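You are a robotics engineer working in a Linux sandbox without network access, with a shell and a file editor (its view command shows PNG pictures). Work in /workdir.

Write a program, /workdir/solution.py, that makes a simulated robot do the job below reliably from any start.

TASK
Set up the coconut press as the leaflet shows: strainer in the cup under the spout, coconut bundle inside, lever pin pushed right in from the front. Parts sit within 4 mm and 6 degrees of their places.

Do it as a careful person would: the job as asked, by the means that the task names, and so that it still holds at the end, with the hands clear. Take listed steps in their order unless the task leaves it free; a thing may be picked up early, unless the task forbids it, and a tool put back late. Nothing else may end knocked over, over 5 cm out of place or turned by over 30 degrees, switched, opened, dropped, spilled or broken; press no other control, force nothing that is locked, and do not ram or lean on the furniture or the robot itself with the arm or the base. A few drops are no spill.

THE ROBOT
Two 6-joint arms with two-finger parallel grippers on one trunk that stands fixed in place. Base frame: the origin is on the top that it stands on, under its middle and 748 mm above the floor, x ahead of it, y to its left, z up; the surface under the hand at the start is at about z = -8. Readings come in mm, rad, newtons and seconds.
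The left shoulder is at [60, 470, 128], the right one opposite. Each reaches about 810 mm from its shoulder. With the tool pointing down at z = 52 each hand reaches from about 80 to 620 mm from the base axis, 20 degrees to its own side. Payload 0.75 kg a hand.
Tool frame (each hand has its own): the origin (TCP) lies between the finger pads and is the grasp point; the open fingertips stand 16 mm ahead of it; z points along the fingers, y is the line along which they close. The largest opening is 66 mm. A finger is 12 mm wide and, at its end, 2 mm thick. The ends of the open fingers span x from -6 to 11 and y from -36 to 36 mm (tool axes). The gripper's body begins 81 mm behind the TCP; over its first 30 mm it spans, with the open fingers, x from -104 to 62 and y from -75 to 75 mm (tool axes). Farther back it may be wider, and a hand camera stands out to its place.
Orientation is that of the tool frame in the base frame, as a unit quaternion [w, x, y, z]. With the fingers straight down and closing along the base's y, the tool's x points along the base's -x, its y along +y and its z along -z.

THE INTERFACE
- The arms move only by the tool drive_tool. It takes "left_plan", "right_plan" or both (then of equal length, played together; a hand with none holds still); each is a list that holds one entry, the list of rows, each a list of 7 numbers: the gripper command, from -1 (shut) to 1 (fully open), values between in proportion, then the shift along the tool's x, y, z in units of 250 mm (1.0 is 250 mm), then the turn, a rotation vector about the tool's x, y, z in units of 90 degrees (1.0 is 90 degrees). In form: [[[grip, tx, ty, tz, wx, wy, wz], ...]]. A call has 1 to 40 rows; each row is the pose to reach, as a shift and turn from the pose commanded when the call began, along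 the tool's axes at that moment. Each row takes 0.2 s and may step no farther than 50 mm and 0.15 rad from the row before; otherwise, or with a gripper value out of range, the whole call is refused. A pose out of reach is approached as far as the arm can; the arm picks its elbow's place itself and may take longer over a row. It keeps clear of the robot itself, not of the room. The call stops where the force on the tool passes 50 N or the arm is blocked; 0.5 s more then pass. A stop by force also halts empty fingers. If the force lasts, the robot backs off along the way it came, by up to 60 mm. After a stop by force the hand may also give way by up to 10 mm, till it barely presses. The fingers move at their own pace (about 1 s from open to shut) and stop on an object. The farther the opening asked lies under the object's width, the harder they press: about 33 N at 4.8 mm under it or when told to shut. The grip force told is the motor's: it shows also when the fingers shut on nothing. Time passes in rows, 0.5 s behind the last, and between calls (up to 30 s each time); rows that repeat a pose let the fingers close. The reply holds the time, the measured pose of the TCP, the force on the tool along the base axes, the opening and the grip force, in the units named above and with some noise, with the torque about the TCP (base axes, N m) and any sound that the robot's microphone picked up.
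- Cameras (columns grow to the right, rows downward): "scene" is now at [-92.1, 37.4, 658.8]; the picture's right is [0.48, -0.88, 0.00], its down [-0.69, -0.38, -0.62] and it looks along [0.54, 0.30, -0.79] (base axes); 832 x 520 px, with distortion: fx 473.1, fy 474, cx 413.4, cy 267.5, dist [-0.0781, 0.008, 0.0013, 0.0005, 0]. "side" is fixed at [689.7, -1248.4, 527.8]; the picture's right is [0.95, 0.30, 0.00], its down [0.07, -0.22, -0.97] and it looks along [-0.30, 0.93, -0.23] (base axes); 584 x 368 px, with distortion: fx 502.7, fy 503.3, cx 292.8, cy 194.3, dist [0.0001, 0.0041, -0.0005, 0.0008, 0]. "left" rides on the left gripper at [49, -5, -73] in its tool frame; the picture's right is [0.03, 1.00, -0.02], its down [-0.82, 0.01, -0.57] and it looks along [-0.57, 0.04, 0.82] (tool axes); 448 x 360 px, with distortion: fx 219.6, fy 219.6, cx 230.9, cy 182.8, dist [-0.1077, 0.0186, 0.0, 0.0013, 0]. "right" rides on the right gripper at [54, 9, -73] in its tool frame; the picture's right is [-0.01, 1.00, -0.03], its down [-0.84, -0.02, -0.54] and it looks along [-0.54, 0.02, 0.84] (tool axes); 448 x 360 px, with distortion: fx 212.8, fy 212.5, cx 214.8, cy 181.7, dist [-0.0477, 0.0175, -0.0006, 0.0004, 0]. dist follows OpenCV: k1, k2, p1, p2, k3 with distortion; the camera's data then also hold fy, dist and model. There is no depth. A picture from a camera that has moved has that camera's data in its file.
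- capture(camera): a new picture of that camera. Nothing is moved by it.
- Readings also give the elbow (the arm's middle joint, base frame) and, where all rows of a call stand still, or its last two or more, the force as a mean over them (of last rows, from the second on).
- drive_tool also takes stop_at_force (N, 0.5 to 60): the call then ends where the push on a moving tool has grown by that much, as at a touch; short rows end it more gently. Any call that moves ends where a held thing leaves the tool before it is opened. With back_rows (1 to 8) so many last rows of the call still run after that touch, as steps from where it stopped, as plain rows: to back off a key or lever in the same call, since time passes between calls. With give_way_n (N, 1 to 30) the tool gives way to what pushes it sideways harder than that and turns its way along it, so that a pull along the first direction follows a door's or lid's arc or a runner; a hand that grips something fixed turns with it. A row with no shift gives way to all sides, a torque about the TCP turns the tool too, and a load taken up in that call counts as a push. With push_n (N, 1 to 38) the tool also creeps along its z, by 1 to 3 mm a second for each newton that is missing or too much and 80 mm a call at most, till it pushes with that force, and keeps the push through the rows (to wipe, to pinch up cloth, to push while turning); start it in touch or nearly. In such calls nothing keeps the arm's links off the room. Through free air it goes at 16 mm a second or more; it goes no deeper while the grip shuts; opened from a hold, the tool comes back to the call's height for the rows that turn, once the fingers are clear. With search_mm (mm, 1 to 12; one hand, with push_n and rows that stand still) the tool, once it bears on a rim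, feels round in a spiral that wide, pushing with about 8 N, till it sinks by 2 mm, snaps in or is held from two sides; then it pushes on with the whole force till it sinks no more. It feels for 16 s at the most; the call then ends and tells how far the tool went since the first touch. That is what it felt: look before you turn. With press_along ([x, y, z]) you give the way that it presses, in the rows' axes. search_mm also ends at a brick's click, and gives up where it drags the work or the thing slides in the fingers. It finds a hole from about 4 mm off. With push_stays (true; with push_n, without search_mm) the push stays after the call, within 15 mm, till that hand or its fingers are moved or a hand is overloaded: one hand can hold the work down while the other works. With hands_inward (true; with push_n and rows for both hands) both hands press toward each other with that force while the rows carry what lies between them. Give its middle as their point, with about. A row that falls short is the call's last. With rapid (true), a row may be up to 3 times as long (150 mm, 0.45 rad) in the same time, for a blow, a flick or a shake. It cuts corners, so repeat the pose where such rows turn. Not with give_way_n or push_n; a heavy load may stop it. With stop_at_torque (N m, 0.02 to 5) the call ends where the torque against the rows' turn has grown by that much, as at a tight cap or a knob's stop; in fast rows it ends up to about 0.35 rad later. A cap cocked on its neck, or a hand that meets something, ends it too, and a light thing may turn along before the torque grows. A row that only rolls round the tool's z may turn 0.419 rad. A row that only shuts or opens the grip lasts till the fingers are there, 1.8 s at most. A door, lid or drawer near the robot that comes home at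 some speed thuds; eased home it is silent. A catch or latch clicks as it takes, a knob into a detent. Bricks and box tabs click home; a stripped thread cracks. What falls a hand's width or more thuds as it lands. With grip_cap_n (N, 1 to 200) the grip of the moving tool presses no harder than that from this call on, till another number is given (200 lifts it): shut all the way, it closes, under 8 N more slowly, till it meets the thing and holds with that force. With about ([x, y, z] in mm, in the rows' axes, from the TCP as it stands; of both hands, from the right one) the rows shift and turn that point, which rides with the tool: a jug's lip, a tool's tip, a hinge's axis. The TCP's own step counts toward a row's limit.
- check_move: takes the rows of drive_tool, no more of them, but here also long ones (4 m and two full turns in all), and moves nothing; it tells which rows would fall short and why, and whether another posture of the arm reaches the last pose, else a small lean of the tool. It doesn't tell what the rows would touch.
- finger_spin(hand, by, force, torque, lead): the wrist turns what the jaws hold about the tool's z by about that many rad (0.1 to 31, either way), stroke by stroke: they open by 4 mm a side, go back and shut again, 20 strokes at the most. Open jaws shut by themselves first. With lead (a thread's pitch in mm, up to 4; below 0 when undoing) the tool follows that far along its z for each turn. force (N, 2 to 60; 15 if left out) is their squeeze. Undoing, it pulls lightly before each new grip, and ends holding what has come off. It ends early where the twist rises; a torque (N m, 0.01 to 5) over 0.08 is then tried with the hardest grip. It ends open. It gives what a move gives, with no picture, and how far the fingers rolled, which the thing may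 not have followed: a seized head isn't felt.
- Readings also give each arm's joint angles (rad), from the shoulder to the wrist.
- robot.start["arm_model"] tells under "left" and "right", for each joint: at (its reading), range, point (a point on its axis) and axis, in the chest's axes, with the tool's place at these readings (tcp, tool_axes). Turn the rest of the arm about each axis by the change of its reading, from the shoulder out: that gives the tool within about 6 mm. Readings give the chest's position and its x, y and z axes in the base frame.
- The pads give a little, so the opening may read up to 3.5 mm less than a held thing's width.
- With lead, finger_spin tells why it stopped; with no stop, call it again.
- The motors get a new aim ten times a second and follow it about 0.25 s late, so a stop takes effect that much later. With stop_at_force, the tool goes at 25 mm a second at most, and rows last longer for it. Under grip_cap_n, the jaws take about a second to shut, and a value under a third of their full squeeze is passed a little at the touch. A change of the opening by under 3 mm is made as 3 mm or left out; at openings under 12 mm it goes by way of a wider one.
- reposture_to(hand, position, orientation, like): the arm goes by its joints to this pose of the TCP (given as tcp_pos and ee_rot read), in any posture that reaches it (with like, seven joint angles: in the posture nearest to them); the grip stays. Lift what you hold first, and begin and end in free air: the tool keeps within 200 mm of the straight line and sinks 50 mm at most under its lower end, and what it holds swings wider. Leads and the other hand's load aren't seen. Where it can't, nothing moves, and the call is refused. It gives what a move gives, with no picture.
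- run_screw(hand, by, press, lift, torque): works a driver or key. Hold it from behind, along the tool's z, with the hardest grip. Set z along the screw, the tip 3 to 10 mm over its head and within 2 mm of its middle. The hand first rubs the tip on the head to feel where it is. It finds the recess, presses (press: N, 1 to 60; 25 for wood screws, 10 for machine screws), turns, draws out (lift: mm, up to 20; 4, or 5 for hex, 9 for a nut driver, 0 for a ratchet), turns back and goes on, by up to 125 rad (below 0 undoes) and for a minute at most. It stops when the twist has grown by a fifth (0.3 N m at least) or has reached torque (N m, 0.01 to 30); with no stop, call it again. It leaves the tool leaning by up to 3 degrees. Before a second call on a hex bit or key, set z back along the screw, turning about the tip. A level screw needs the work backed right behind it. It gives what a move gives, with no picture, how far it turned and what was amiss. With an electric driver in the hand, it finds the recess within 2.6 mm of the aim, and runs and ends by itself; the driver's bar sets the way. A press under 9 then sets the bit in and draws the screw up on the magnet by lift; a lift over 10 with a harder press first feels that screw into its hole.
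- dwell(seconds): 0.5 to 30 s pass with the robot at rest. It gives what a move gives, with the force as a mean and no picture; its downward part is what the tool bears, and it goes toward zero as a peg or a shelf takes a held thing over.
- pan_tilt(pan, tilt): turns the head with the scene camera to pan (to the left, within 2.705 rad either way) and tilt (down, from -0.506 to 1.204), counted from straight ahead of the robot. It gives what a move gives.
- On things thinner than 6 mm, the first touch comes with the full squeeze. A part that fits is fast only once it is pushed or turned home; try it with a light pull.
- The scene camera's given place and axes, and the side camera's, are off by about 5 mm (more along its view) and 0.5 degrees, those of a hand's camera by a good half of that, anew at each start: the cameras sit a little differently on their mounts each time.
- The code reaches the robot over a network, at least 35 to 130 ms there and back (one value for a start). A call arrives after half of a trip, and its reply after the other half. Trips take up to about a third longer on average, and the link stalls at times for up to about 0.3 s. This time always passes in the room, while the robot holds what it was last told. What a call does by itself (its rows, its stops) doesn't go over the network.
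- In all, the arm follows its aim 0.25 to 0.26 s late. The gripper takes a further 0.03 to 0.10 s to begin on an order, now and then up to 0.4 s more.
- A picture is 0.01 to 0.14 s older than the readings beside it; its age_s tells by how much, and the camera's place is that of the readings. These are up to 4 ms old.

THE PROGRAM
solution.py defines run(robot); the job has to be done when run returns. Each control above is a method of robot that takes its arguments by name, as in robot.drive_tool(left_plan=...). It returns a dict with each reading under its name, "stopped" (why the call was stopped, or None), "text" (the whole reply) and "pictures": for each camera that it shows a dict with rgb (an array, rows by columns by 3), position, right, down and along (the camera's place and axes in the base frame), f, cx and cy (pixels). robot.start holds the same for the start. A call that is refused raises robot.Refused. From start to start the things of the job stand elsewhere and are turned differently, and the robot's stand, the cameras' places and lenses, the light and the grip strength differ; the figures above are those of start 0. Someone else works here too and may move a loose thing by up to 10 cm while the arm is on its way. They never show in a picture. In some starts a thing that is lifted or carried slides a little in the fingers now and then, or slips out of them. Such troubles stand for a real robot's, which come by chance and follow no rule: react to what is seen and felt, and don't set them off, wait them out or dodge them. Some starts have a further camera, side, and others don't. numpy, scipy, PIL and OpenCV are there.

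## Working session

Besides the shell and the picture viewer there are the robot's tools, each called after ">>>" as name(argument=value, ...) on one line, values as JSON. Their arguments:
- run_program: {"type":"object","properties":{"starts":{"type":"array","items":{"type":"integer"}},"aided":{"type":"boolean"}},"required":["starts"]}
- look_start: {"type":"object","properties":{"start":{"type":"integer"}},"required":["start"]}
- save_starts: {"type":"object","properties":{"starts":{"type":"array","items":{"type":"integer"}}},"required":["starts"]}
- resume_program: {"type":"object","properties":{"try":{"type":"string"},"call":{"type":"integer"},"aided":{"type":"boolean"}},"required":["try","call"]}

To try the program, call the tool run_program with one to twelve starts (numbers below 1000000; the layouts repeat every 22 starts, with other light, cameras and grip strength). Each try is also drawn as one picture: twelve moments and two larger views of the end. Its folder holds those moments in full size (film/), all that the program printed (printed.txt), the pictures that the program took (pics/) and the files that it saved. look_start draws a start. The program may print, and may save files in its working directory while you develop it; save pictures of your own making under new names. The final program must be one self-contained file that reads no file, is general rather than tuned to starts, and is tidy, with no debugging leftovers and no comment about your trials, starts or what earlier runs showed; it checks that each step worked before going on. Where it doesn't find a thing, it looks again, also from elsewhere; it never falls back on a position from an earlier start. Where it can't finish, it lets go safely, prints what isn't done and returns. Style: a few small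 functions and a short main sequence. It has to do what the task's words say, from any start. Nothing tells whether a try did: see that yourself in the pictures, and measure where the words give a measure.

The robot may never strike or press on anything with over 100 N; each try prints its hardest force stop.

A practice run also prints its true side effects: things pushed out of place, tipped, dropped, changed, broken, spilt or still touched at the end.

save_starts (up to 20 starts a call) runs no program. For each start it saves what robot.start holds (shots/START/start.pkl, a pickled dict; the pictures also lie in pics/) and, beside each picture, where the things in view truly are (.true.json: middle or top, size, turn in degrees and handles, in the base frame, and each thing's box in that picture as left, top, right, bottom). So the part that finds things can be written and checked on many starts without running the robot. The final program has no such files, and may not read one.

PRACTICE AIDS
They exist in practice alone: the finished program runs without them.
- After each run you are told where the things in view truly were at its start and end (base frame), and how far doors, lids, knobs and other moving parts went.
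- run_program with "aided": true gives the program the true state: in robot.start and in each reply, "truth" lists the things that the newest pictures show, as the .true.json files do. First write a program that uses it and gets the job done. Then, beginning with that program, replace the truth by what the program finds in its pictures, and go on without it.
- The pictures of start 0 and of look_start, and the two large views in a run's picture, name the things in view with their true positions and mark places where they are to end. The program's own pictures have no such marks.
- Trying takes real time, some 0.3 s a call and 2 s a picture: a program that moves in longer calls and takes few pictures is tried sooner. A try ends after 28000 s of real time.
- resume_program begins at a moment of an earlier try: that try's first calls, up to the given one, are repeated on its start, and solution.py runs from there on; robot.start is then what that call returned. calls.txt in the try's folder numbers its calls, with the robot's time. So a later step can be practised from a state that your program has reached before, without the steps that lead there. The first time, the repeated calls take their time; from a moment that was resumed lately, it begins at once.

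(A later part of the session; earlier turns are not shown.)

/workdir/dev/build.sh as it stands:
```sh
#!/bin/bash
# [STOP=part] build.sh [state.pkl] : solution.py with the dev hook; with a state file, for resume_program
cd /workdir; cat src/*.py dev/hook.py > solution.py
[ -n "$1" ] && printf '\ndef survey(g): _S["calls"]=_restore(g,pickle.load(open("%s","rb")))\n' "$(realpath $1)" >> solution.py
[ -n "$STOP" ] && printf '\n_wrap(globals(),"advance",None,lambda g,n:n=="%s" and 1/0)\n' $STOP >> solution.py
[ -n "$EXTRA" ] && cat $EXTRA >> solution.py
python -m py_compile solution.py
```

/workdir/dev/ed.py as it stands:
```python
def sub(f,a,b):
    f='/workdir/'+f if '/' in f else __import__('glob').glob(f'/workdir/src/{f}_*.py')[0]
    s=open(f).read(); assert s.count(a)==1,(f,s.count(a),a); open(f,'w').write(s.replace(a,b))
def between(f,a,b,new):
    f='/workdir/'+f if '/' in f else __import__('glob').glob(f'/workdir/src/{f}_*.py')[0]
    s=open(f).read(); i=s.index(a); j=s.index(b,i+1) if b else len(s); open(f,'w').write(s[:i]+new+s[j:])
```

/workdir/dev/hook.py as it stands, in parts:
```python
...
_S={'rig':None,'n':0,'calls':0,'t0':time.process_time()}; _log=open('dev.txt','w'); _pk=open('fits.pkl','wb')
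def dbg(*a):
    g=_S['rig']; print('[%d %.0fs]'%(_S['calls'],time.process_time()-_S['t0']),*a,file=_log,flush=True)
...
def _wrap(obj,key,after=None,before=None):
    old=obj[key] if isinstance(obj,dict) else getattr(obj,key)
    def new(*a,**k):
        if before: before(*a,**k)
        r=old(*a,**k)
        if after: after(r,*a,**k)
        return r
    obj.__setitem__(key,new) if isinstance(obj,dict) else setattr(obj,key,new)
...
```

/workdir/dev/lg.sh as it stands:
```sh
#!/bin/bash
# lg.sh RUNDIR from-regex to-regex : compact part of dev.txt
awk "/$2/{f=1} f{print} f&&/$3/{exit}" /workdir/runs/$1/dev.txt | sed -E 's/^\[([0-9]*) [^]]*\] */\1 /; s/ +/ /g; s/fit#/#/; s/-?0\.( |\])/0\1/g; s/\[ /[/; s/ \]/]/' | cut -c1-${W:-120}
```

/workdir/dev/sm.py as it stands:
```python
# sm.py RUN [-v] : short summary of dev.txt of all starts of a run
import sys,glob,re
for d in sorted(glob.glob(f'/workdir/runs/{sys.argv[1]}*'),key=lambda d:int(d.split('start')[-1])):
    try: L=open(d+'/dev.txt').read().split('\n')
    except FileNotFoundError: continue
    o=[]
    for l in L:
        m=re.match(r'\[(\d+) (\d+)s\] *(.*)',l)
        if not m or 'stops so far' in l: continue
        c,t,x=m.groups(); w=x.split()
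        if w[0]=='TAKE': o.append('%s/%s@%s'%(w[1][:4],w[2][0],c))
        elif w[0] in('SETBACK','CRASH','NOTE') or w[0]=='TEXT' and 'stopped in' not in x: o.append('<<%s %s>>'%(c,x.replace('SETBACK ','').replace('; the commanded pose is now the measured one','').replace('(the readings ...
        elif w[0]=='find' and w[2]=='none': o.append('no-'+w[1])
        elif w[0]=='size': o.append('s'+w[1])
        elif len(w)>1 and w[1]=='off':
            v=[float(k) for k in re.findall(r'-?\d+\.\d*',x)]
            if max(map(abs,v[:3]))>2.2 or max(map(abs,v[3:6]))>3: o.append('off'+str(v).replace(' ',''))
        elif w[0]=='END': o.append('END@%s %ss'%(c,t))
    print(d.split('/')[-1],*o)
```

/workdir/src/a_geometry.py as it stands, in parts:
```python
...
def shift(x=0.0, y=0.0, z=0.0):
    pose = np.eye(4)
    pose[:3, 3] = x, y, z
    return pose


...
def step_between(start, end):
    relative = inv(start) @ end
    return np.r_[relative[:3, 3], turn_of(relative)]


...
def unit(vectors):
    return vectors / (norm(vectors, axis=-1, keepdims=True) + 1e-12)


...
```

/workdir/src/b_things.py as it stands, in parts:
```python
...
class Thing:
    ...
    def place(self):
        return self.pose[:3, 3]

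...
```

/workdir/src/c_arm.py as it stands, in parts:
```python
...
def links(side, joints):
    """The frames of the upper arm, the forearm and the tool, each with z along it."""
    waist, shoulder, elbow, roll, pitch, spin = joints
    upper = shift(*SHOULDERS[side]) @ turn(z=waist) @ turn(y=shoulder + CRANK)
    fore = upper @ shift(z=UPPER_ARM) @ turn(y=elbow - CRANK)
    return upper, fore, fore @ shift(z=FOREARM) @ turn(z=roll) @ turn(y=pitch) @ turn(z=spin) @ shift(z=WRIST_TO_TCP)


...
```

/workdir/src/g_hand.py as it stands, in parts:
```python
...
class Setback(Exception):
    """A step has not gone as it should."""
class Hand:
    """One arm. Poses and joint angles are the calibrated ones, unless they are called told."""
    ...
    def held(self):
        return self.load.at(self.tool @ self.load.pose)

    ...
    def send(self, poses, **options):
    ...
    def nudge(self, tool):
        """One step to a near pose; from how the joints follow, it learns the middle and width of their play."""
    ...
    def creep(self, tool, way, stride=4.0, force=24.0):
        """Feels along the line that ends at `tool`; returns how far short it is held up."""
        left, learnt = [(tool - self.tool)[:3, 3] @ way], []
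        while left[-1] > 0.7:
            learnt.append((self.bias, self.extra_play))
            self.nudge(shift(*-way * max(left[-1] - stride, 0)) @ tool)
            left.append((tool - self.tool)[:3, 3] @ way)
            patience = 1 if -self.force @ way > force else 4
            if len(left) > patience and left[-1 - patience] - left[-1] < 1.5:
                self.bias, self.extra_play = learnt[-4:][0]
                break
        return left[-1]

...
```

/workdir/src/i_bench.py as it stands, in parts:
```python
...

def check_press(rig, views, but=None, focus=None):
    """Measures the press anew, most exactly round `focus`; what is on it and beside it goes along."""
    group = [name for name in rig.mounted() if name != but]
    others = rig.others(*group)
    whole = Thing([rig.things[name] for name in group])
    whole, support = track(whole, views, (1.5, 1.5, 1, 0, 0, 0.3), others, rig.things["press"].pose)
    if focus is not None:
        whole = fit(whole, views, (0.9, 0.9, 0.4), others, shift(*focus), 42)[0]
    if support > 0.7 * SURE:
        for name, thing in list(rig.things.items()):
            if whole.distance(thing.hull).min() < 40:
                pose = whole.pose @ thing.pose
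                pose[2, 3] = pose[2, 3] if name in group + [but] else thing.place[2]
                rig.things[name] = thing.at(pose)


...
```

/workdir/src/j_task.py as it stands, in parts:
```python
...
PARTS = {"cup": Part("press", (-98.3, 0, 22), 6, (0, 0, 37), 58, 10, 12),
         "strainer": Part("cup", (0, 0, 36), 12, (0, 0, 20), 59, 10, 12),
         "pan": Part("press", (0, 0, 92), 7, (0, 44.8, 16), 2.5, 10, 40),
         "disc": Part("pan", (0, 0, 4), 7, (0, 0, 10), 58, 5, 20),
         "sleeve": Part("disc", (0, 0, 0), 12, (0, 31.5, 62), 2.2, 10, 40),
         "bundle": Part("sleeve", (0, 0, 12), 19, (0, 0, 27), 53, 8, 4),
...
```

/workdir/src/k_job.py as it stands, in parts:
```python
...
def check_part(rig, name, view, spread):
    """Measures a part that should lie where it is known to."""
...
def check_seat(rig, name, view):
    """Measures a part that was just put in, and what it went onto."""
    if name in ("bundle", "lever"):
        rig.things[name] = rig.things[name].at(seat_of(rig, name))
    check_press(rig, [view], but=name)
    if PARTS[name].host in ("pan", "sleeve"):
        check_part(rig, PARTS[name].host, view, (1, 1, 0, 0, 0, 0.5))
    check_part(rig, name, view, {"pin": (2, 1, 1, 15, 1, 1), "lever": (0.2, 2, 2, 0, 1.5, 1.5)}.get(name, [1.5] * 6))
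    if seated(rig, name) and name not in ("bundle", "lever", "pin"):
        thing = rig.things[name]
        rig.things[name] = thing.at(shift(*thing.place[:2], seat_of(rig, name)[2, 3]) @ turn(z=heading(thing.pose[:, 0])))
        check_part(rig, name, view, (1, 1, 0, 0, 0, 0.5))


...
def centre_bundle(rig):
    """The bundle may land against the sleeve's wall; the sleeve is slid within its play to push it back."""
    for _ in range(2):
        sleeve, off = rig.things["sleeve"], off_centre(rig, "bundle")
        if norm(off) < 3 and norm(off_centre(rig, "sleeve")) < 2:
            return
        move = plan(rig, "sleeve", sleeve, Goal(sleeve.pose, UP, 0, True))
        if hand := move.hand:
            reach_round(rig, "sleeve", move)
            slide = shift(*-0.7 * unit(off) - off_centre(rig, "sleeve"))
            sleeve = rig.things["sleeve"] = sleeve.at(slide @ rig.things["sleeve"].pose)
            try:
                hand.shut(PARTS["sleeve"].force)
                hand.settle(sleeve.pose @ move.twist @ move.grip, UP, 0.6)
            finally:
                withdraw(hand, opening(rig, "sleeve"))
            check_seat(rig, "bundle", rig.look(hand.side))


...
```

>>> run_program(starts=[123,124,125,126,127,128,140], aided=true)

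```text
start 123: the program ran to its end; ended at 864 s after 584 calls; force stops 0; side effects: none; picture: runs/026_start123/film.png
truly, at the start (base frame, mm): milk cup middle [252.0, 343.0, 17.0], turned -80.0 degrees; milk strainer middle [337.0, 432.0, 4.0], turned -113.0 degrees; spouted pan middle [462.0, 440.0, 3.0], turned 96.0 degrees; drain disc middle [495.0, 66.0, -2.0], turned -108.0 degrees; pierced sleeve middle [178.0, 118.0, 30.0], turned -94.0 degrees; coconut bundle middle [235.0, -101.0, 13.0], turned -118.0 degrees; plunger middle [472.0, 291.0, 20.0], turned -16.0 degrees; press lever middle [279.0, 115.0, 6.0], turned -97.0 degrees; pivot pin middle [441.0, -76.0, 2.0], turned -74.0 degrees; copper hopper middle [388.0, -378.0, 22.0], turned -89.0 degrees; powder drawer middle [239.0, -392.0, 15.0], turned -89.0 degrees; clamp plate middle [412.0, -548.0, 7.0], turned -99.0 degrees; plate rest middle [412.0, -548.0, -2.0], turned -99.0 degrees; spacer middle [187.0, -303.0, 6.0], turned -47.0 degrees; wing nut middle [237.0, -278.0, 4.0], turned -78.0 degrees; wing nut middle [375.0, -266.0, 4.0], turned -67.0 degrees
truly, at the end (base frame, mm): milk cup middle [386.0, 210.0, 39.0], turned -177.0 degrees; milk strainer middle [386.0, 210.0, 63.0], turned -165.0 degrees; spouted pan middle [375.0, 133.0, 97.0], turned -95.0 degrees; drain disc middle [373.0, 111.0, 96.0], turned -130.0 degrees; pierced sleeve middle [374.0, 110.0, 128.0], turned -100.0 degrees; coconut bundle middle [371.0, 111.0, 123.0], turned -83.0 degrees; plunger middle [373.0, 110.0, 171.0], turned -68.0 degrees; press lever middle [377.0, 134.0, 213.0], turned -97.0 degrees; pivot pin middle [354.0, 11.0, 214.0], turned -97.0 degrees; woven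 tray middle [280.0, 711.0, 4.0], turned -102.0 degrees; powder drawer middle [239.0, -392.0, 15.0], turned -89.0 degrees; copper hopper middle [388.0, -378.0, 22.0], turned -89.0 degrees; clamp plate middle [412.0, -548.0, 7.0], turned -99.0 degrees; plate rest middle [412.0, -548.0, -2.0], turned -99.0 degrees; spacer middle [187.0, -303.0, 6.0], turned -47.0 degrees; wing nut middle [237.0, -278.0, 4.0], turned -78.0 degrees

start 124: the program ran to its end; ended at 684 s after 507 calls; force stops 0; side effects: none; picture: runs/026_start124/film.png
truly, at the start (base frame, mm): milk cup middle [254.0, 299.0, 16.0], turned 130.0 degrees; milk strainer middle [132.0, 341.0, 5.0], turned -95.0 degrees; spouted pan middle [318.0, 384.0, 4.0], turned -107.0 degrees; drain disc middle [431.0, 250.0, -1.0], turned 44.0 degrees; pierced sleeve middle [465.0, 136.0, 28.0], turned 22.0 degrees; coconut bundle middle [234.0, -102.0, 12.0], turned -32.0 degrees; plunger middle [437.0, 476.0, 19.0], turned -145.0 degrees; press lever middle [198.0, 134.0, 7.0], turned -80.0 degrees; pivot pin middle [490.0, -53.0, 3.0], turned -60.0 degrees; washing-up liquid middle [207.0, -302.0, 95.0], turned 68.0 degrees; powder drawer middle [293.0, -382.0, 17.0], turned -106.0 degrees; spacer middle [321.0, -293.0, 9.0], turned -84.0 degrees; spacer middle [274.0, -275.0, 9.0], turned -78.0 degrees; clamp plate middle [508.0, -472.0, 9.0], turned -76.0 degrees; plate rest middle [508.0, -472.0, -1.0], turned -76.0 degrees; wing nut middle [420.0, -251.0, 5.0], turned -82.0 degrees
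truly, at the end (base frame, mm): milk cup middle [337.0, 220.0, 36.0], turned 152.0 degrees; milk strainer middle [337.0, 220.0, 58.0], turned -114.0 degrees; spouted pan middle [346.0, 150.0, 89.0], turned -83.0 degrees; pierced sleeve middle [348.0, 129.0, 117.0], turned -63.0 degrees; coconut bundle middle [347.0, 131.0, 112.0], turned 23.0 degrees; plunger middle [348.0, 129.0, 156.0], turned 162.0 degrees; press lever middle [346.0, 152.0, 194.0], turned -83.0 degrees; pivot pin middle [351.0, 39.0, 194.0], turned -82.0 degrees; washing-up liquid middle [207.0, -302.0, 95.0], turned 68.0 degrees; powder drawer middle [293.0, -382.0, 17.0], turned -106.0 degrees; drip plate middle [372.0, 676.0, 2.0], turned -86.0 degrees; woven tray middle [129.0, 709.0, 6.0], turned -83.0 degrees; coffee cup middle [310.0, 813.0, 28.0], turned -109.0 degrees; spacer middle [321.0, -293.0, 9.0], turned -84.0 degrees; spacer middle [274.0, -275.0, 9.0], turned -78.0 degrees; clamp plate middle [508.0, -472.0, 9.0], turned -76.0 degrees

start 125: the program ran to its end; ended at 637 s after 443 calls; force stops 0; side effects: none; picture: runs/026_start125/film.png
truly, at the start (base frame, mm): milk cup middle [192.0, 339.0, 17.0], turned -90.0 degrees; milk strainer middle [51.0, 291.0, 5.0], turned -84.0 degrees; spouted pan middle [289.0, 450.0, 4.0], turned -92.0 degrees; drain disc middle [393.0, 278.0, -1.0], turned -91.0 degrees; pierced sleeve middle [427.0, 463.0, 31.0], turned 161.0 degrees; coconut bundle middle [317.0, -158.0, 13.0], turned -52.0 degrees; plunger middle [211.0, -68.0, 21.0], turned 102.0 degrees; press lever middle [158.0, 145.0, 7.0], turned -87.0 degrees; pivot pin middle [421.0, -38.0, 3.0], turned -70.0 degrees; powder drawer middle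 [251.0, -393.0, 17.0], turned -55.0 degrees; copper hopper middle [394.0, -344.0, 22.0], turned -126.0 degrees; clamp plate middle [461.0, -515.0, 9.0], turned -87.0 degrees; plate rest middle [461.0, -515.0, -1.0], turned -87.0 degrees; wing nut middle [260.0, -279.0, 4.0], turned -90.0 degrees; spacer middle [219.0, -244.0, 6.0], turned -83.0 degrees; picture leaflet middle [573.0, 182.0, 132.0], turned -87.0 degrees
truly, at the end (base frame, mm): milk cup middle [295.0, 226.0, 39.0], turned -101.0 degrees; milk strainer middle [295.0, 226.0, 64.0], turned -66.0 degrees; spouted pan middle [301.0, 148.0, 97.0], turned -87.0 degrees; drain disc middle [302.0, 127.0, 96.0], turned 137.0 degrees; pierced sleeve middle [301.0, 128.0, 128.0], turned 121.0 degrees; coconut bundle middle [304.0, 130.0, 122.0], turned -68.0 degrees; plunger middle [301.0, 128.0, 170.0], turned 75.0 degrees; press lever middle [302.0, 150.0, 212.0], turned -87.0 degrees; pivot pin middle [300.0, 27.0, 212.0], turned -87.0 degrees; powder drawer middle [251.0, -393.0, 17.0], turned -55.0 degrees; drip plate middle [352.0, 723.0, 0.0], turned -50.0 degrees; coffee cup middle [308.0, 816.0, 25.0], turned -119.0 degrees; woven tray middle [109.0, 734.0, 6.0], turned -97.0 degrees; copper hopper middle [394.0, -344.0, 22.0], turned -126.0 degrees; clamp plate middle [461.0, -515.0, 9.0], turned -87.0 degrees; plate rest middle [461.0, -515.0, -1.0], turned -87.0 degrees

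start 126: the program ran to its end; ended at 908 s after 600 calls; force stops 0; side effects: none; picture: runs/026_start126/film.png
truly, at the start (base frame, mm): milk cup middle [266.0, 388.0, 14.0], turned -152.0 degrees; milk strainer middle [297.0, 485.0, 2.0], turned -125.0 degrees; spouted pan middle [419.0, 456.0, 2.0], turned -106.0 degrees; drain disc middle [459.0, 279.0, -3.0], turned -167.0 degrees; pierced sleeve middle [429.0, -139.0, 26.0], turned 67.0 degrees; coconut bundle middle [194.0, -48.0, 10.0], turned -94.0 degrees; plunger middle [601.0, 484.0, 17.0], turned 52.0 degrees; press lever middle [195.0, 178.0, 4.0], turned -100.0 degrees; pivot pin middle [428.0, -34.0, 0.0], turned -91.0 degrees; clamp plate middle [380.0, -518.0, 8.0], turned -100.0 degrees; plate rest middle [380.0, -518.0, -2.0], turned -100.0 degrees; picture leaflet middle [560.0, -532.0, 127.0], turned -95.0 degrees; copper hopper middle [415.0, -308.0, 19.0], turned -118.0 degrees; washing-up liquid middle [487.0, 665.0, 92.0], turned -169.0 degrees; powder drawer middle [181.0, -299.0, 13.0], turned -125.0 degrees; picture leaflet middle [597.0, 186.0, 127.0], turned -95.0 degrees
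truly, at the end (base frame, mm): milk cup middle [345.0, 261.0, 34.0], turned 113.0 degrees; milk strainer middle [345.0, 260.0, 57.0], turned -174.0 degrees; spouted pan middle [339.0, 190.0, 88.0], turned -94.0 degrees; pierced sleeve middle [337.0, 169.0, 116.0], turned 78.0 degrees; coconut bundle middle [337.0, 171.0, 111.0], turned -146.0 degrees; plunger middle [338.0, 170.0, 156.0], turned -129.0 degrees; press lever middle [339.0, 191.0, 194.0], turned -95.0 degrees; pivot pin middle [322.0, 78.0, 194.0], turned -94.0 degrees; clamp plate middle [380.0, -518.0, 8.0], turned -100.0 degrees; plate rest middle [380.0, -518.0, -2.0], turned -100.0 degrees; washing-up liquid middle [487.0, 665.0, 92.0], turned -169.0 degrees; woven tray middle [224.0, 799.0, 4.0], turned -108.0 degrees; drip plate middle [390.0, 705.0, -1.0], turned -42.0 degrees; picture leaflet middle [560.0, -532.0, 127.0], turned -95.0 degrees; powder drawer middle [181.0, -299.0, 13.0], turned -125.0 degrees; copper hopper middle [415.0, -308.0, 19.0], turned -118.0 degrees
Setback: the strainer is not where it should be
Setback: the fingers don't get round the plunger

start 127: the program ran to its end; ended at 733 s after 531 calls; force stops 0; side effects: none; picture: runs/026_start127/film.png
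truly, at the start (base frame, mm): milk cup middle [292.0, 367.0, 20.0], turned -86.0 degrees; milk strainer middle [236.0, 478.0, 8.0], turned 119.0 degrees; spouted pan middle [69.0, 262.0, 7.0], turned -95.0 degrees; drain disc middle [431.0, 99.0, 3.0], turned 176.0 degrees; pierced sleeve middle [374.0, 524.0, 34.0], turned -87.0 degrees; coconut bundle middle [131.0, -34.0, 16.0], turned -82.0 degrees; plunger middle [386.0, -69.0, 24.0], turned -2.0 degrees; press lever middle [215.0, 182.0, 10.0], turned -89.0 degrees; pivot pin middle [340.0, -8.0, 6.0], turned -84.0 degrees; powder drawer middle [271.0, -322.0, 18.0], turned -68.0 degrees; washing-up liquid middle [142.0, -252.0, 97.0], turned 29.0 degrees; clamp plate middle [496.0, -511.0, 13.0], turned -89.0 degrees; plate rest middle [496.0, -511.0, 3.0], turned -89.0 degrees; copper hopper middle [447.0, -245.0, 27.0], turned -81.0 degrees; wing nut middle [336.0, -232.0, 7.0], turned -68.0 degrees; picture leaflet middle [591.0, 229.0, 134.0], turned -85.0 degrees
truly, at the end (base frame, mm): milk cup middle [312.0, 260.0, 42.0], turned -171.0 degrees; milk strainer middle [312.0, 260.0, 66.0], turned 110.0 degrees; spouted pan middle [320.0, 184.0, 98.0], turned -84.0 degrees; drain disc middle [322.0, 164.0, 97.0], turned -27.0 degrees; pierced sleeve middle [322.0, 163.0, 128.0], turned -157.0 degrees; coconut bundle middle [322.0, 166.0, 123.0], turned -130.0 degrees; plunger middle [322.0, 162.0, 170.0], turned -56.0 degrees; press lever middle [321.0, 186.0, 210.0], turned -85.0 degrees; pivot pin middle [324.0, 65.0, 211.0], turned -83.0 degrees; drip plate middle [360.0, 695.0, 4.0], turned -106.0 degrees; woven tray middle [113.0, 759.0, 10.0], turned -80.0 degrees; powder drawer middle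 [271.0, -322.0, 18.0], turned -68.0 degrees; coffee cup middle [288.0, 847.0, 29.0], turned -143.0 degrees; washing-up liquid middle [142.0, -252.0, 97.0], turned 29.0 degrees; clamp plate middle [496.0, -511.0, 13.0], turned -89.0 degrees; plate rest middle [496.0, -511.0, 3.0], turned -89.0 degrees
Setback: no free way for the left arm

start 128: the program ran to its end; ended at 775 s after 533 calls; force stops 0; side effects: none; picture: runs/026_start128/film.png
truly, at the start (base frame, mm): milk cup middle [138.0, 243.0, 17.0], turned -88.0 degrees; milk strainer middle [255.0, 472.0, 6.0], turned -80.0 degrees; spouted pan middle [419.0, 418.0, 5.0], turned 34.0 degrees; drain disc middle [454.0, 274.0, 0.0], turned -114.0 degrees; pierced sleeve middle [608.0, 429.0, 30.0], turned 19.0 degrees; coconut bundle middle [133.0, -9.0, 13.0], turned -5.0 degrees; plunger middle [309.0, -95.0, 21.0], turned -9.0 degrees; press lever middle [233.0, 143.0, 8.0], turned -94.0 degrees; pivot pin middle [352.0, -37.0, 3.0], turned -82.0 degrees; powder drawer middle [222.0, -326.0, 19.0], turned -36.0 degrees; clamp plate middle [429.0, -575.0, 10.0], turned -87.0 degrees; plate rest middle [429.0, -575.0, 0.0], turned -87.0 degrees; copper hopper middle [453.0, -312.0, 25.0], turned -108.0 degrees; wing nut middle [361.0, -284.0, 5.0], turned -141.0 degrees; picture leaflet middle [593.0, -555.0, 130.0], turned -93.0 degrees; wing nut middle [301.0, -242.0, 5.0], turned -100.0 degrees
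truly, at the end (base frame, mm): milk cup middle [349.0, 233.0, 38.0], turned 179.0 degrees; milk strainer middle [350.0, 233.0, 61.0], turned -128.0 degrees; spouted pan middle [347.0, 159.0, 93.0], turned -94.0 degrees; drain disc middle [346.0, 138.0, 92.0], turned -156.0 degrees; pierced sleeve middle [344.0, 137.0, 122.0], turned 23.0 degrees; coconut bundle middle [346.0, 139.0, 117.0], turned -67.0 degrees; plunger middle [345.0, 136.0, 162.0], turned -24.0 degrees; press lever middle [346.0, 159.0, 202.0], turned -93.0 degrees; pivot pin middle [333.0, 43.0, 202.0], turned -93.0 degrees; woven tray middle [227.0, 766.0, 6.0], turned -80.0 degrees; powder drawer middle [222.0, -326.0, 19.0], turned -36.0 degrees; clamp plate middle [429.0, -575.0, 10.0], turned -87.0 degrees; plate rest middle [429.0, -575.0, 0.0], turned -87.0 degrees; coffee cup middle [407.0, 825.0, 28.0], turned -40.0 degrees; drip plate middle [469.0, 671.0, 2.0], turned -53.0 degrees; wing nut middle [361.0, -284.0, 5.0], turned -141.0 degrees
Setback: the left arm was stopped: stopped in row 6 (left hand): the held thing left the tool; the commanded pose is now the measured one
Setback: the pan is not in the fingers
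Setback: the left arm was stopped: stopped in row 8 (left hand): the held thing left the tool; the commanded pose is now the measured one
Setback: the bundle is not in the fingers

start 140: the program ran to its end; ended at 821 s after 584 calls; force stops 0; side effects: none; picture: runs/026_start140/film.png
truly, at the start (base frame, mm): milk cup middle [92.0, 329.0, 18.0], turned 134.0 degrees; milk strainer middle [214.0, 469.0, 6.0], turned -90.0 degrees; spouted pan middle [336.0, 341.0, 5.0], turned -110.0 degrees; drain disc middle [345.0, 514.0, 0.0], turned 0.0 degrees; pierced sleeve middle [39.0, -122.0, 30.0], turned -161.0 degrees; coconut bundle middle [210.0, -87.0, 14.0], turned -110.0 degrees; plunger middle [471.0, 401.0, 21.0], turned -125.0 degrees; press lever middle [126.0, 105.0, 8.0], turned -92.0 degrees; pivot pin middle [308.0, -73.0, 4.0], turned -60.0 degrees; powder drawer middle [266.0, -375.0, 17.0], turned -88.0 degrees; clamp plate middle [438.0, -530.0, 10.0], turned -87.0 degrees; plate rest middle [438.0, -530.0, 0.0], turned -87.0 degrees; spacer middle [185.0, -330.0, 9.0], turned -100.0 degrees; copper hopper middle [456.0, -319.0, 25.0], turned -53.0 degrees; wing nut middle [249.0, -271.0, 6.0], turned -95.0 degrees; drip plate middle [315.0, 673.0, 3.0], turned -51.0 degrees
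truly, at the end (base frame, mm): milk cup middle [272.0, 205.0, 38.0], turned -88.0 degrees; milk strainer middle [271.0, 204.0, 61.0], turned -146.0 degrees; spouted pan middle [275.0, 131.0, 93.0], turned -87.0 degrees; drain disc middle [277.0, 111.0, 92.0], turned 48.0 degrees; pierced sleeve middle [277.0, 111.0, 122.0], turned -94.0 degrees; coconut bundle middle [275.0, 109.0, 116.0], turned -123.0 degrees; plunger middle [276.0, 111.0, 162.0], turned -92.0 degrees; press lever middle [276.0, 134.0, 201.0], turned -87.0 degrees; pivot pin middle [275.0, 18.0, 201.0], turned -86.0 degrees; drip plate middle [315.0, 673.0, 3.0], turned -51.0 degrees; powder drawer middle [266.0, -375.0, 17.0], turned -88.0 degrees; coffee cup middle [286.0, 804.0, 30.0], turned -43.0 degrees; woven tray middle [97.0, 721.0, 8.0], turned -82.0 degrees; clamp plate middle [438.0, -530.0, 10.0], turned -87.0 degrees; spacer middle [185.0, -330.0, 9.0], turned -100.0 degrees; plate rest middle [438.0, -530.0, 0.0], turned -87.0 degrees
Setback: the sleeve is not where it should be
```

```bash
cd /workdir/dev && python sm.py 026 && grep -h -E "TRUE" ../runs/026_*/dev.txt | cut -c1-330
```

```text
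026_start123 s1.014 cup/l@35 stra/l@69 pan/l@106 disc/r@147 disc/l@195 slee/l@236 <<271 NOTE peck sleeve>> bund/l@292 off[-1.0,-3.1,0.0,-0.0,-0.0,-0.0] plun/l@336 leve/l@379 leve/l@415 pin/r@467 <<509 NOTE peck pin>> <<525 NOTE peck pin>> <<537 NOTE peck pin>> END@582 108s <<584 NOTE OK worst 2.7 bundle>>
026_start124 s0.918 cup/l@35 stra/l@71 stra/l@104 pan/l@144 disc/l@179 slee/l@218 bund/l@254 off[-2.6,-2.3,0.0,0.0,-0.0,0.0] plun/l@349 leve/l@387 pin/r@439 END@505 96s <<507 NOTE OK worst 1.7 plunger>>
026_start125 s1.004 cup/l@35 stra/l@72 pan/l@108 disc/l@149 slee/l@189 bund/l@232 off[-2.9,2.6,0.0,-0.0,-0.0,0.0] plun/l@289 leve/l@330 pin/r@381 END@441 92s <<443 NOTE OK worst 3.5 bundle>>
026_start126 s0.931 cup/l@35 stra/l@78 <<81 strainer is not where it should be>> stra/l@97 pan/l@137 disc/l@175 slee/r@219 slee/l@258 <<298 NOTE peck sleeve>> <<317 NOTE peck sleeve>> bund/l@337 plun/l@406 <<428 fingers don't get round plunger>> plun/l@444 leve/l@485 pin/r@537 END@598 108s <<600 NOTE OK worst 1.5 plunger>>
026_start127 no-bottle s0.983 cup/l@35 stra/l@77 pan/l@110 disc/l@148 slee/l@199 bund/l@246 off[-3.2,0.9,-0.0,0.0,0.0,-0.0] plun/l@313 <<335 no free way for left arm>> leve/l@362 leve/l@403 off[0.4,2.4,0.2,0.0,0.1,-0.3] pin/r@454 <<489 NOTE peck pin>> END@529 103s <<531 NOTE OK worst 2.5 bundle>>
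026_start128 s0.958 cup/l@35 stra/l@72 pan/l@109 <<127 left arm was stopped: stopped in row 6 (left hand): held thing left tool>> <<134 pan is not in fingers>> pan/l@151 disc/l@187 slee/l@226 bund/l@267 <<284 TEXT heard: thud>> <<285 left arm was stopped: stopped in row 8 (left hand): held thing left tool>> <<291 bundle is not in fingers>> bund/l@307 off[-3.2,0.1,0.0,-0.0,-0.0,0.0] plun/l@374 leve/l@418 pin/l@468 END@531 110s <<533 NOTE OK worst 2.4 plunger>>
026_start140 s0.949 cup/l@36 stra/l@72 pan/l@107 disc/l@140 slee/l@180 <<188 sleeve is not where it should be>> slee/l@207 bund/l@256 off[1.6,-3.3,-0.0,-0.0,-0.0,-0.0] plun/l@326 leve/l@366 <<414 NOTE peck lever>> <<431 NOTE peck lever>> off[1.8,0.3,-7.1,-0.0,-3.6,-0.2] leve/l@465 pin/r@514 END@582 109s <<584 NOTE OK worst 3.4 bundle>>
[584 108s] TRUE cup(-0.1,0.4,-0.3) stra(-0.1,0.4,-0.6) pan(-0.7,-1.3,-0.1 y2) disc(0.1,-0.7,-0.1) slee(0.9,0.4,0.0) bund(0.3,-2.7,0.6) plun(1.1,-0.6,0.7) leve(-0.7,0.5,-0.7 y-0) pin(-0.1,0.6,0.3 y-0)
[507 96s] TRUE cup(0.1,0.2,-0.2) stra(0.1,0.2,-0.3) pan(-0.4,0.6,0.3 y-0) disc(0.5,1.1,0.3) slee(1.4,-0.0,0.3) bund(-0.7,-0.8,0.4) plun(1.4,-0.0,1.0) leve(-1.3,0.8,-0.4 y-0) pin(-1.2,-0.8,-0.4 y1)
[443 92s] TRUE cup(0.4,-1.2,-0.3) stra(0.4,-1.2,0.5) pan(0.7,0.6,0.3 y-0) disc(0.6,0.4,0.3) slee(-0.4,-0.5,0.6) bund(-2.3,2.6,0.1) plun(-0.4,-0.5,0.6) leve(-0.0,1.7,-0.5 y-0) pin(-0.6,1.1,-0.5 y-0)
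[600 108s] TRUE cup(0.4,0.2,-0.1) stra(1.4,0.2,0.5) pan(-0.5,0.1,0.7 y1) disc(0.9,-0.2,0.6) slee(0.9,-0.2,0.2) bund(-1.1,-0.3,0.3) plun(-0.1,0.7,1.3) leve(-0.4,0.0,-0.7 y-0) pin(-0.8,-0.1,-0.7 y1)
[531 103s] TRUE cup(-0.4,0.5,-0.0) stra(-0.4,0.5,0.4) pan(0.1,0.3,-0.0 y-0) disc(-0.4,0.1,-0.0) slee(0.6,-0.0,0.0) bund(-2.4,0.3,0.4) plun(1.6,-0.1,1.1) leve(-0.6,1.5,-1.0 y-1) pin(-0.3,-0.8,-0.0 y1)
[533 110s] TRUE cup(-0.9,-0.6,-0.2) stra(-0.9,0.4,-0.1) pan(-0.7,1.0,0.4 y-1) disc(0.3,1.1,0.3) slee(1.4,-0.9,0.3) bund(-0.7,1.0,0.5) plun(2.4,0.2,0.5) leve(0.5,0.0,-0.4 y-0) pin(0.1,0.4,-0.4 y-0)
[584 109s] TRUE cup(-0.1,0.2,-0.5) stra(0.8,-0.9,-0.3) pan(0.7,-0.8,0.5 y-0) disc(0.9,0.1,0.4) slee(0.9,0.1,0.6) bund(2.8,-2.0,-0.2) plun(0.8,-0.9,1.1) leve(-1.1,0.3,-0.5 y-0) pin(-1.4,0.6,-0.5 y1)
```

```bash
cd /workdir/dev; ./lg.sh 026_start125 "bundle off" "TAKE plunger" | grep -v whole; echo; ./lg.sh 026_start140 "bundle off" "TAKE plunger" | grep -v whole; echo;  ./lg.sh 026_start126 "TAKE plunger" "find pl"; echo; ./lg.sh 026_start127 "TAKE plunger" "whole"
```

```text
267 bundle off [-2.9 2.6 0 0 0 0]
270 #80 sleeve 0.68 [-0.5 -0.2 1.6 0 0 0]
273 settle 1 [0.4 -0.2 1.4]
274 #81 sleeve 0.57 [0 0.7 0.1 0 0 0]
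280 creep 0.2 6,-20,23 -3,-5,3 2,-5,18 1,1,3 0,6,4 3,2,2 F [0 0 3.]
281 shut 1.7 27.5
282 settle 1 [0.2 0.3 -0.1]
286 creep 0.2 -3,-3,-13 -5,0,-14 -3,-3,5 F [1. -2. -4.]
289 #83 sleeve 0.65 [-0.3 1. 0 0 0 0]
289 #84 bundle 0.44 [-3.1 1.6 0 0 0 0]
289 TB [304.0, 130.0, 122.0] tilt 0 sleeve [301.0, 127.0, 128.0] mine [303.5 127.4 124.1] [301.8 125.3 129.6]
289 TAKE plunger left effort 2.6 seat tilt 12 [-77. 42. 61. 9. 69. -50]

301 bundle off [1.6 -3.3 0 0 0 0]
304 #83 sleeve 0.52 [-0.3 -0.3 0.3 0 0 0]
308 settle 2 [-0.1 0.4 1.2]
309 #84 sleeve 0.47 [0.5 -0.4 0.3 0 0 0]
315 creep -0.8 4,5,10 4,-3,3 1,1,18 -1,5,-11 2,4,9 -3,-0,-8 F [-2. 5. -1.]
316 shut 2.5 30.1
318 settle 2 [0 -0.5 -0.2]
323 creep -1.8 9,-2,4 9,-6,6 2,3,-8 -1,-7,18 F [-3. 5. -2.]
326 #86 sleeve 0.49 [0.8 -0.8 0 0 0 0]
326 #87 bundle 0.43 [2.4 -2.2 0 0 0 0]
326 TB [275.0, 109.0, 116.0] tilt 0 sleeve [277.0, 112.0, 122.0] mine [275.8 109.8 114.3] [277.6 111.3 119.6]
326 TAKE plunger left effort 2.9 seat tilt 0 [-11. 20 99. 0 61. 79.]

406 TAKE plunger left effort 3.2 seat tilt 12 [6. 42. 62. -12. 78. -81.]
410 #102 plunger 0.65 [0.4 0.6 -0.9 0 0 0]
414 settle 2 [-0.4 0.3 -1.]
415 #103 plunger 0.55 [0 0.1 0.3 0 0 0]
422 creep 3.7 -11,13,-24 6,-5,6 7,-3,2 9,6,11 -8,6,11 -2,6,17 9,-12,40 F [-12. -2. 0]
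426 creep -2.1 19,3,25 3,-14,-14 1,8,20 F [7. 0 -3.]
428 SETBACK the fingers don't get round the plunger
444 #104 whole 0.65 [-0.2 -0.5 0 0 0 0]
444 find plunger [600.1 485.3 -6.8] yaw -0 tilt 0 sup 0.52 like 0.28

313 TAKE plunger left effort 7.5 seat tilt 35 [-69. 55. 44. 34. 71. -77.]
317 #85 plunger 0.53 [-0.2 0.4 1.1 0 0 0]
327 settle 8 [-0.3 0.4 2.]
328 #86 plunger 0.49 [-0.2 -0.4 0.6 0 0 0]
332 creep -0.0 16,9,-3 6,-11,-7 15,8,-17 -3,-5,-2 F [-5. 14. 0]
333 shut 30.2 22.8
335 #87 plunger 0.47 [0.4 -0.3 -0.6 -0.1 0.9 0]
335 SETBACK no free way for the left arm
336 #88 plunger 0.51 [0 0 0 0.1 0 0.1]
339 #89 plunger 0.58 [-0.2 0 0.1 -0.3 -0.1 0]
339 #90 whole 0.46 [-0.1 0 0 0 0 -0.2]
```

```bash
cd /workdir/dev && ./lg.sh 026_start140 "TAKE lever" "TAKE pin" | grep -v settle; echo; ./lg.sh 026_start126 "258 .*TAKE sleeve" "TAKE bund" | tail -n +9 | grep -v whole
```

```text
366 TAKE lever left effort 2.2 seat tilt 0 [-81. 21. 104. 0 55. 11.]
368 #102 whole 0.54 [-0.1 -0.2 -0.2 0 0 -0.1]
368 #103 whole 0.46 [0.1 0.8 -0.8 0 0 0]
371 #104 lever 0.50 [-2.2 0.5 0 0 0 0.2]
381 #105 lever 0.60 [-0.3 0.5 0.1 0 0 0]
386 creep -0.1 -1,5,3 -1,4,2 -3,14,-5 3,-2,-5 3,0,-1 F [0 3. 2.]
387 shut 20.1 30.2
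389 #106 lever 0.74 [-0.4 0.3 -0.2 0 0.2 0]
391 #107 lever 0.54 [-0.1 0.1 0.4 0 0 0]
394 #108 lever 0.57 [0.1 0 -2.7 0 -0.2 0]
413 creep 1.1 3,-0,16 6,3,26 10,-12,34 8,0,19 8,0,40 6,3,16 5,4,11 5,4,11 5,4,11 5,4,11 5,4,11 F [1. -2. 7.]
414 #109 lever 0.53 [-0.2 -0.1 -0.2 0 -6.2 0.3]
414 NOTE peck lever
417 creep -1.2 -7,3,-51 -8,-4,-18 1,-1,12 F [5. -10 4.]
418 #110 lever 0.54 [-0.1 0 0 0 0 0]
430 creep 0.2 -3,1,-9 -4,3,35 -4,3,28 -2,-0,19 -4,4,2 F [0 -1. 8.]
431 #111 lever 0.59 [0.1 0 0.5 0 -5.8 -0.2]
431 NOTE peck lever
436 creep 3.9 7,-5,-51 11,-14,-14 7,-14,-25 3,-7,-39 3,-7,-39 F [4. -7. 0]
437 #112 lever 0.56 [-0.1 0 -0.2 0 -0.3 0.1]
446 creep -0.8 4,1,1 8,-3,1 6,-1,-8 F [8. -11. 4.]
447 #113 lever 0.53 [0.1 0 -0.5 0 -0.2 -0.1]
451 creep -0.4 0,3,3 2,2,-15 6,3,11 7,3,-16 F [6. -11. 4.]
452 #114 lever 0.58 [-0.1 0 0.3 0 0.2 0.1]
458 creep 4.7 6,13,-2 11,1,2 13,21,9 12,31,9 12,31,9 12,31,9 F [-6. 16. 0]
462 creep 0.5 -2,-5,18 0,-4,15 -2,-3,-5 F [-5. 12. -6.]
465 #115 whole 0.55 [0.2 0.1 -0.1 0 0 -0.1]
465 #116 lever 0.55 [1.8 0.3 -7.1 0 -3.6 -0.2]
465 lever off [1.8 0.3 -7.1 0 -3.6 -0.2]
465 TAKE lever left effort 3.2 seat tilt 4 [-59. 12. 77. -2. 87. 29.]
467 #117 whole 0.55 [0.5 -0.7 0.6 0 0 0.1]
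467 #118 whole 0.55 [0.1 -1. 0.3 0 0 0]
470 #119 lever 0.51 [-1.6 -0.2 2.2 0 0 0.2]
476 #120 lever 0.56 [-1. -0.3 -0.1 0 0 0]
483 creep -0.4 -4,-0,-15 -2,1,3 -7,-2,6 7,8,3 7,8,10 4,6,10 9,-2,-4 F [1. -3. 3.]
484 shut 20.1 29.6
486 #121 lever 0.52 [-0.2 0.9 -0.7 0 3.3 -0.3]
488 #122 lever 0.58 [0.6 0 -1.5 0 0.2 0.2]
490 #123 lever 0.59 [0 0 -0.3 0 -0.2 -0.1]
494 creep 0.4 2,1,-2 -0,5,-16 -3,1,4 F [-1. 2. -3.]
495 #124 lever 0.58 [-0.3 0 0.5 0 0.2 0]
500 creep 0.7 1,-7,-7 2,-0,3 1,-7,-0 1,1,-3 -1,4,7 F [2. -4. 2.]
501 #125 lever 0.59 [0 0 0 0 0.1 0]
506 creep 6.4 -10,0,13 -4,18,-5 3,28,2 15,33,1 14,33,-2 F [-8. 18. -5.]
511 creep -4.4 1,-7,-9 -0,-10,-8 4,-3,-18 -2,15,43 F [3. -4. -1.]
514 #126 whole 0.54 [-1.1 0.8 0 0 0 0.1]
514 #127 lever 0.49 [-0.2 1.4 -0.9 0 -0.7 -0.4]
514 lever off [-0.2 1.4 -0.9 0 -0.7 -0.4]
514 TAKE pin right effort 3.7 seat tilt 25 [66. 18. 115. -30 31. 61.]

282 settle 1 [-0.7 0.7 -0.5]
283 #69 sleeve 0.50 [-0.1 -0.2 1.1 0.1 0 0.2]
291 settle 8 [-0.7 0.5 0.2]
297 creep 11.5 6,-17,25 2,-12,28 2,-12,40 4,-14,45 -10,-22,28 -9,-29,35 F [-3. -1. 18.]
298 #72 sleeve 0.50 [-0.4 0.1 0.2 1.5 2.6 0.1]
298 NOTE peck sleeve
302 creep 0.7 -11,20,-11 -1,14,-19 -2,2,-13 2,-2,-7 F [-2. 4. -4.]
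303 #73 sleeve 0.52 [0.2 -0.1 -0.1 -1.3 0.1 0]
311 settle 8 [-0.1 -0.2 0.2]
316 creep 12.5 2,-6,18 5,-9,40 2,-5,34 2,-5,39 7,-6,40 F [-3. 3. 17.]
317 #76 sleeve 0.49 [0.1 0.1 -0.7 -0.3 0.5 0.1]
317 NOTE peck sleeve
318 creep 0.3 5,-16,-3 F [1. 0 -4.]
319 #77 sleeve 0.54 [0.1 0 0 -0.1 0.1 0.1]
323 settle 4 [0.4 0.4 -1.3]
329 creep 0.5 2,1,19 1,2,-1 1,3,0 1,3,13 1,3,13 -4,-1,5 F [-3. 4. 5.]
330 #80 sleeve 0.47 [0.1 0 0 0 0 0]
334 creep -0.0 16,-5,9 9,-2,-7 12,-9,1 F [0 -1. -4.]
337 #82 sleeve 0.56 [-0.3 -0.7 -0.1 -0.3 -0.2 0]
337 #83 sleeve 0.55 [0.1 0.2 0 0 0 0]
337 sleeve off [-0.3 0.6 0 0 0 -0.1]
337 TAKE bundle left effort 4.2 seat tilt 0 [-76. 42. 64. 0 74. -76.]
```

```bash
cd /workdir/dev && python - <<'E'
from ed import *
sub('k','"lever": (0.2, 2, 2, 0, 1.5, 1.5)}','"lever": (0, 2, 0.3, 0, 0, 1.5)}')
sub('k','''    check_press(rig, [view], but=name)
    if PARTS[name].host in ("pan", "sleeve"):
        check_part(rig, PARTS[name].host, view, (1, 1, 0, 0, 0, 0.5))
''','''    hosts = {PARTS[name].host} & {"pan", "sleeve"}
    check_press(rig, [view], but=[name, *hosts])
    for host in hosts:
        check_part(rig, host, view, (1, 1, 0.3, 0, 0, 0.5))
''')
sub('i','def check_press(rig, views, but=None, focus=None):','def check_press(rig, views, but=(), focus=None):')
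sub('i','if name != but]','if name not in but]')
sub('i','name in group + [but] else','name in [*group, *but] else')
sub('k','-0.7 * unit(off)','-1.1 * unit(off)')
between('g','        while left[-1] > 0.7:','                self.bias, self.extra_play = learnt','''        while left[-1] > 0.7 and len(left) < 20 + left[0] / 2:
            learnt.append((self.bias, self.extra_play))
            self.nudge(shift(*-way * max(left[-1] - stride, 0)) @ tool)
            left.append((tool - self.tool)[:3, 3] @ way)
            patience = 1 if -self.force @ way > force else 4
            if len(left) > patience and left[-1 - patience] - 1.5 < left[-1] < min(left) + 1.2:
''')
E
cat > drop.py <<'E'

# dev only: lets go of some parts in mid-carry, as a slip would
_drive=Hand.drive
def _dropping(h,aims,pace):
    if 'drops' not in _S:
        _S['rng']=np.random.default_rng(int(os.getcwd().split('start')[-1])); _S['drops']=list(_S['rng'].choice(DROPS,min(len(DROPS),NDROPS),replace=False))
    if h.holds in _S['drops'] and pace==22:
        _S['drops'].remove(h.holds)
        poses=[links(h.side,j-h.offsets)[2] for j in h.between([h.aimed_joints,*aims],pace)]
        k=min(int(_S['rng'].random()*.8*len(poses)),30); poses=poses[:k+3]
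        rows=[[-1.0 if i<k else min(1,(h.width+12)/33-1),*(step_between(h.aim,p)/np.repeat([250,90],3)).tolist()] for i,p in enumerate(poses)]
        h.rig.robot.drive_tool(**{h.side+'_plan':[rows]}); h.aim=poses[-1]; h.send([h.aim]*8)
        dbg('NOTE DROP',h.holds,h.held.place.round()); raise Setback('dropped')
    _drive(h,aims,pace)
Hand.drive=_dropping
import os
def _stuck(g,n):
    _S['tries']=_S.get('tries',[])+[n]
    if _S['tries'].count(n)>8: 1/0
_wrap(globals(),'advance',None,_stuck)
DROPS=list(PARTS); NDROPS=4
E
EXTRA=dev/drop.py ./build.sh
```

```text
(no output)
```

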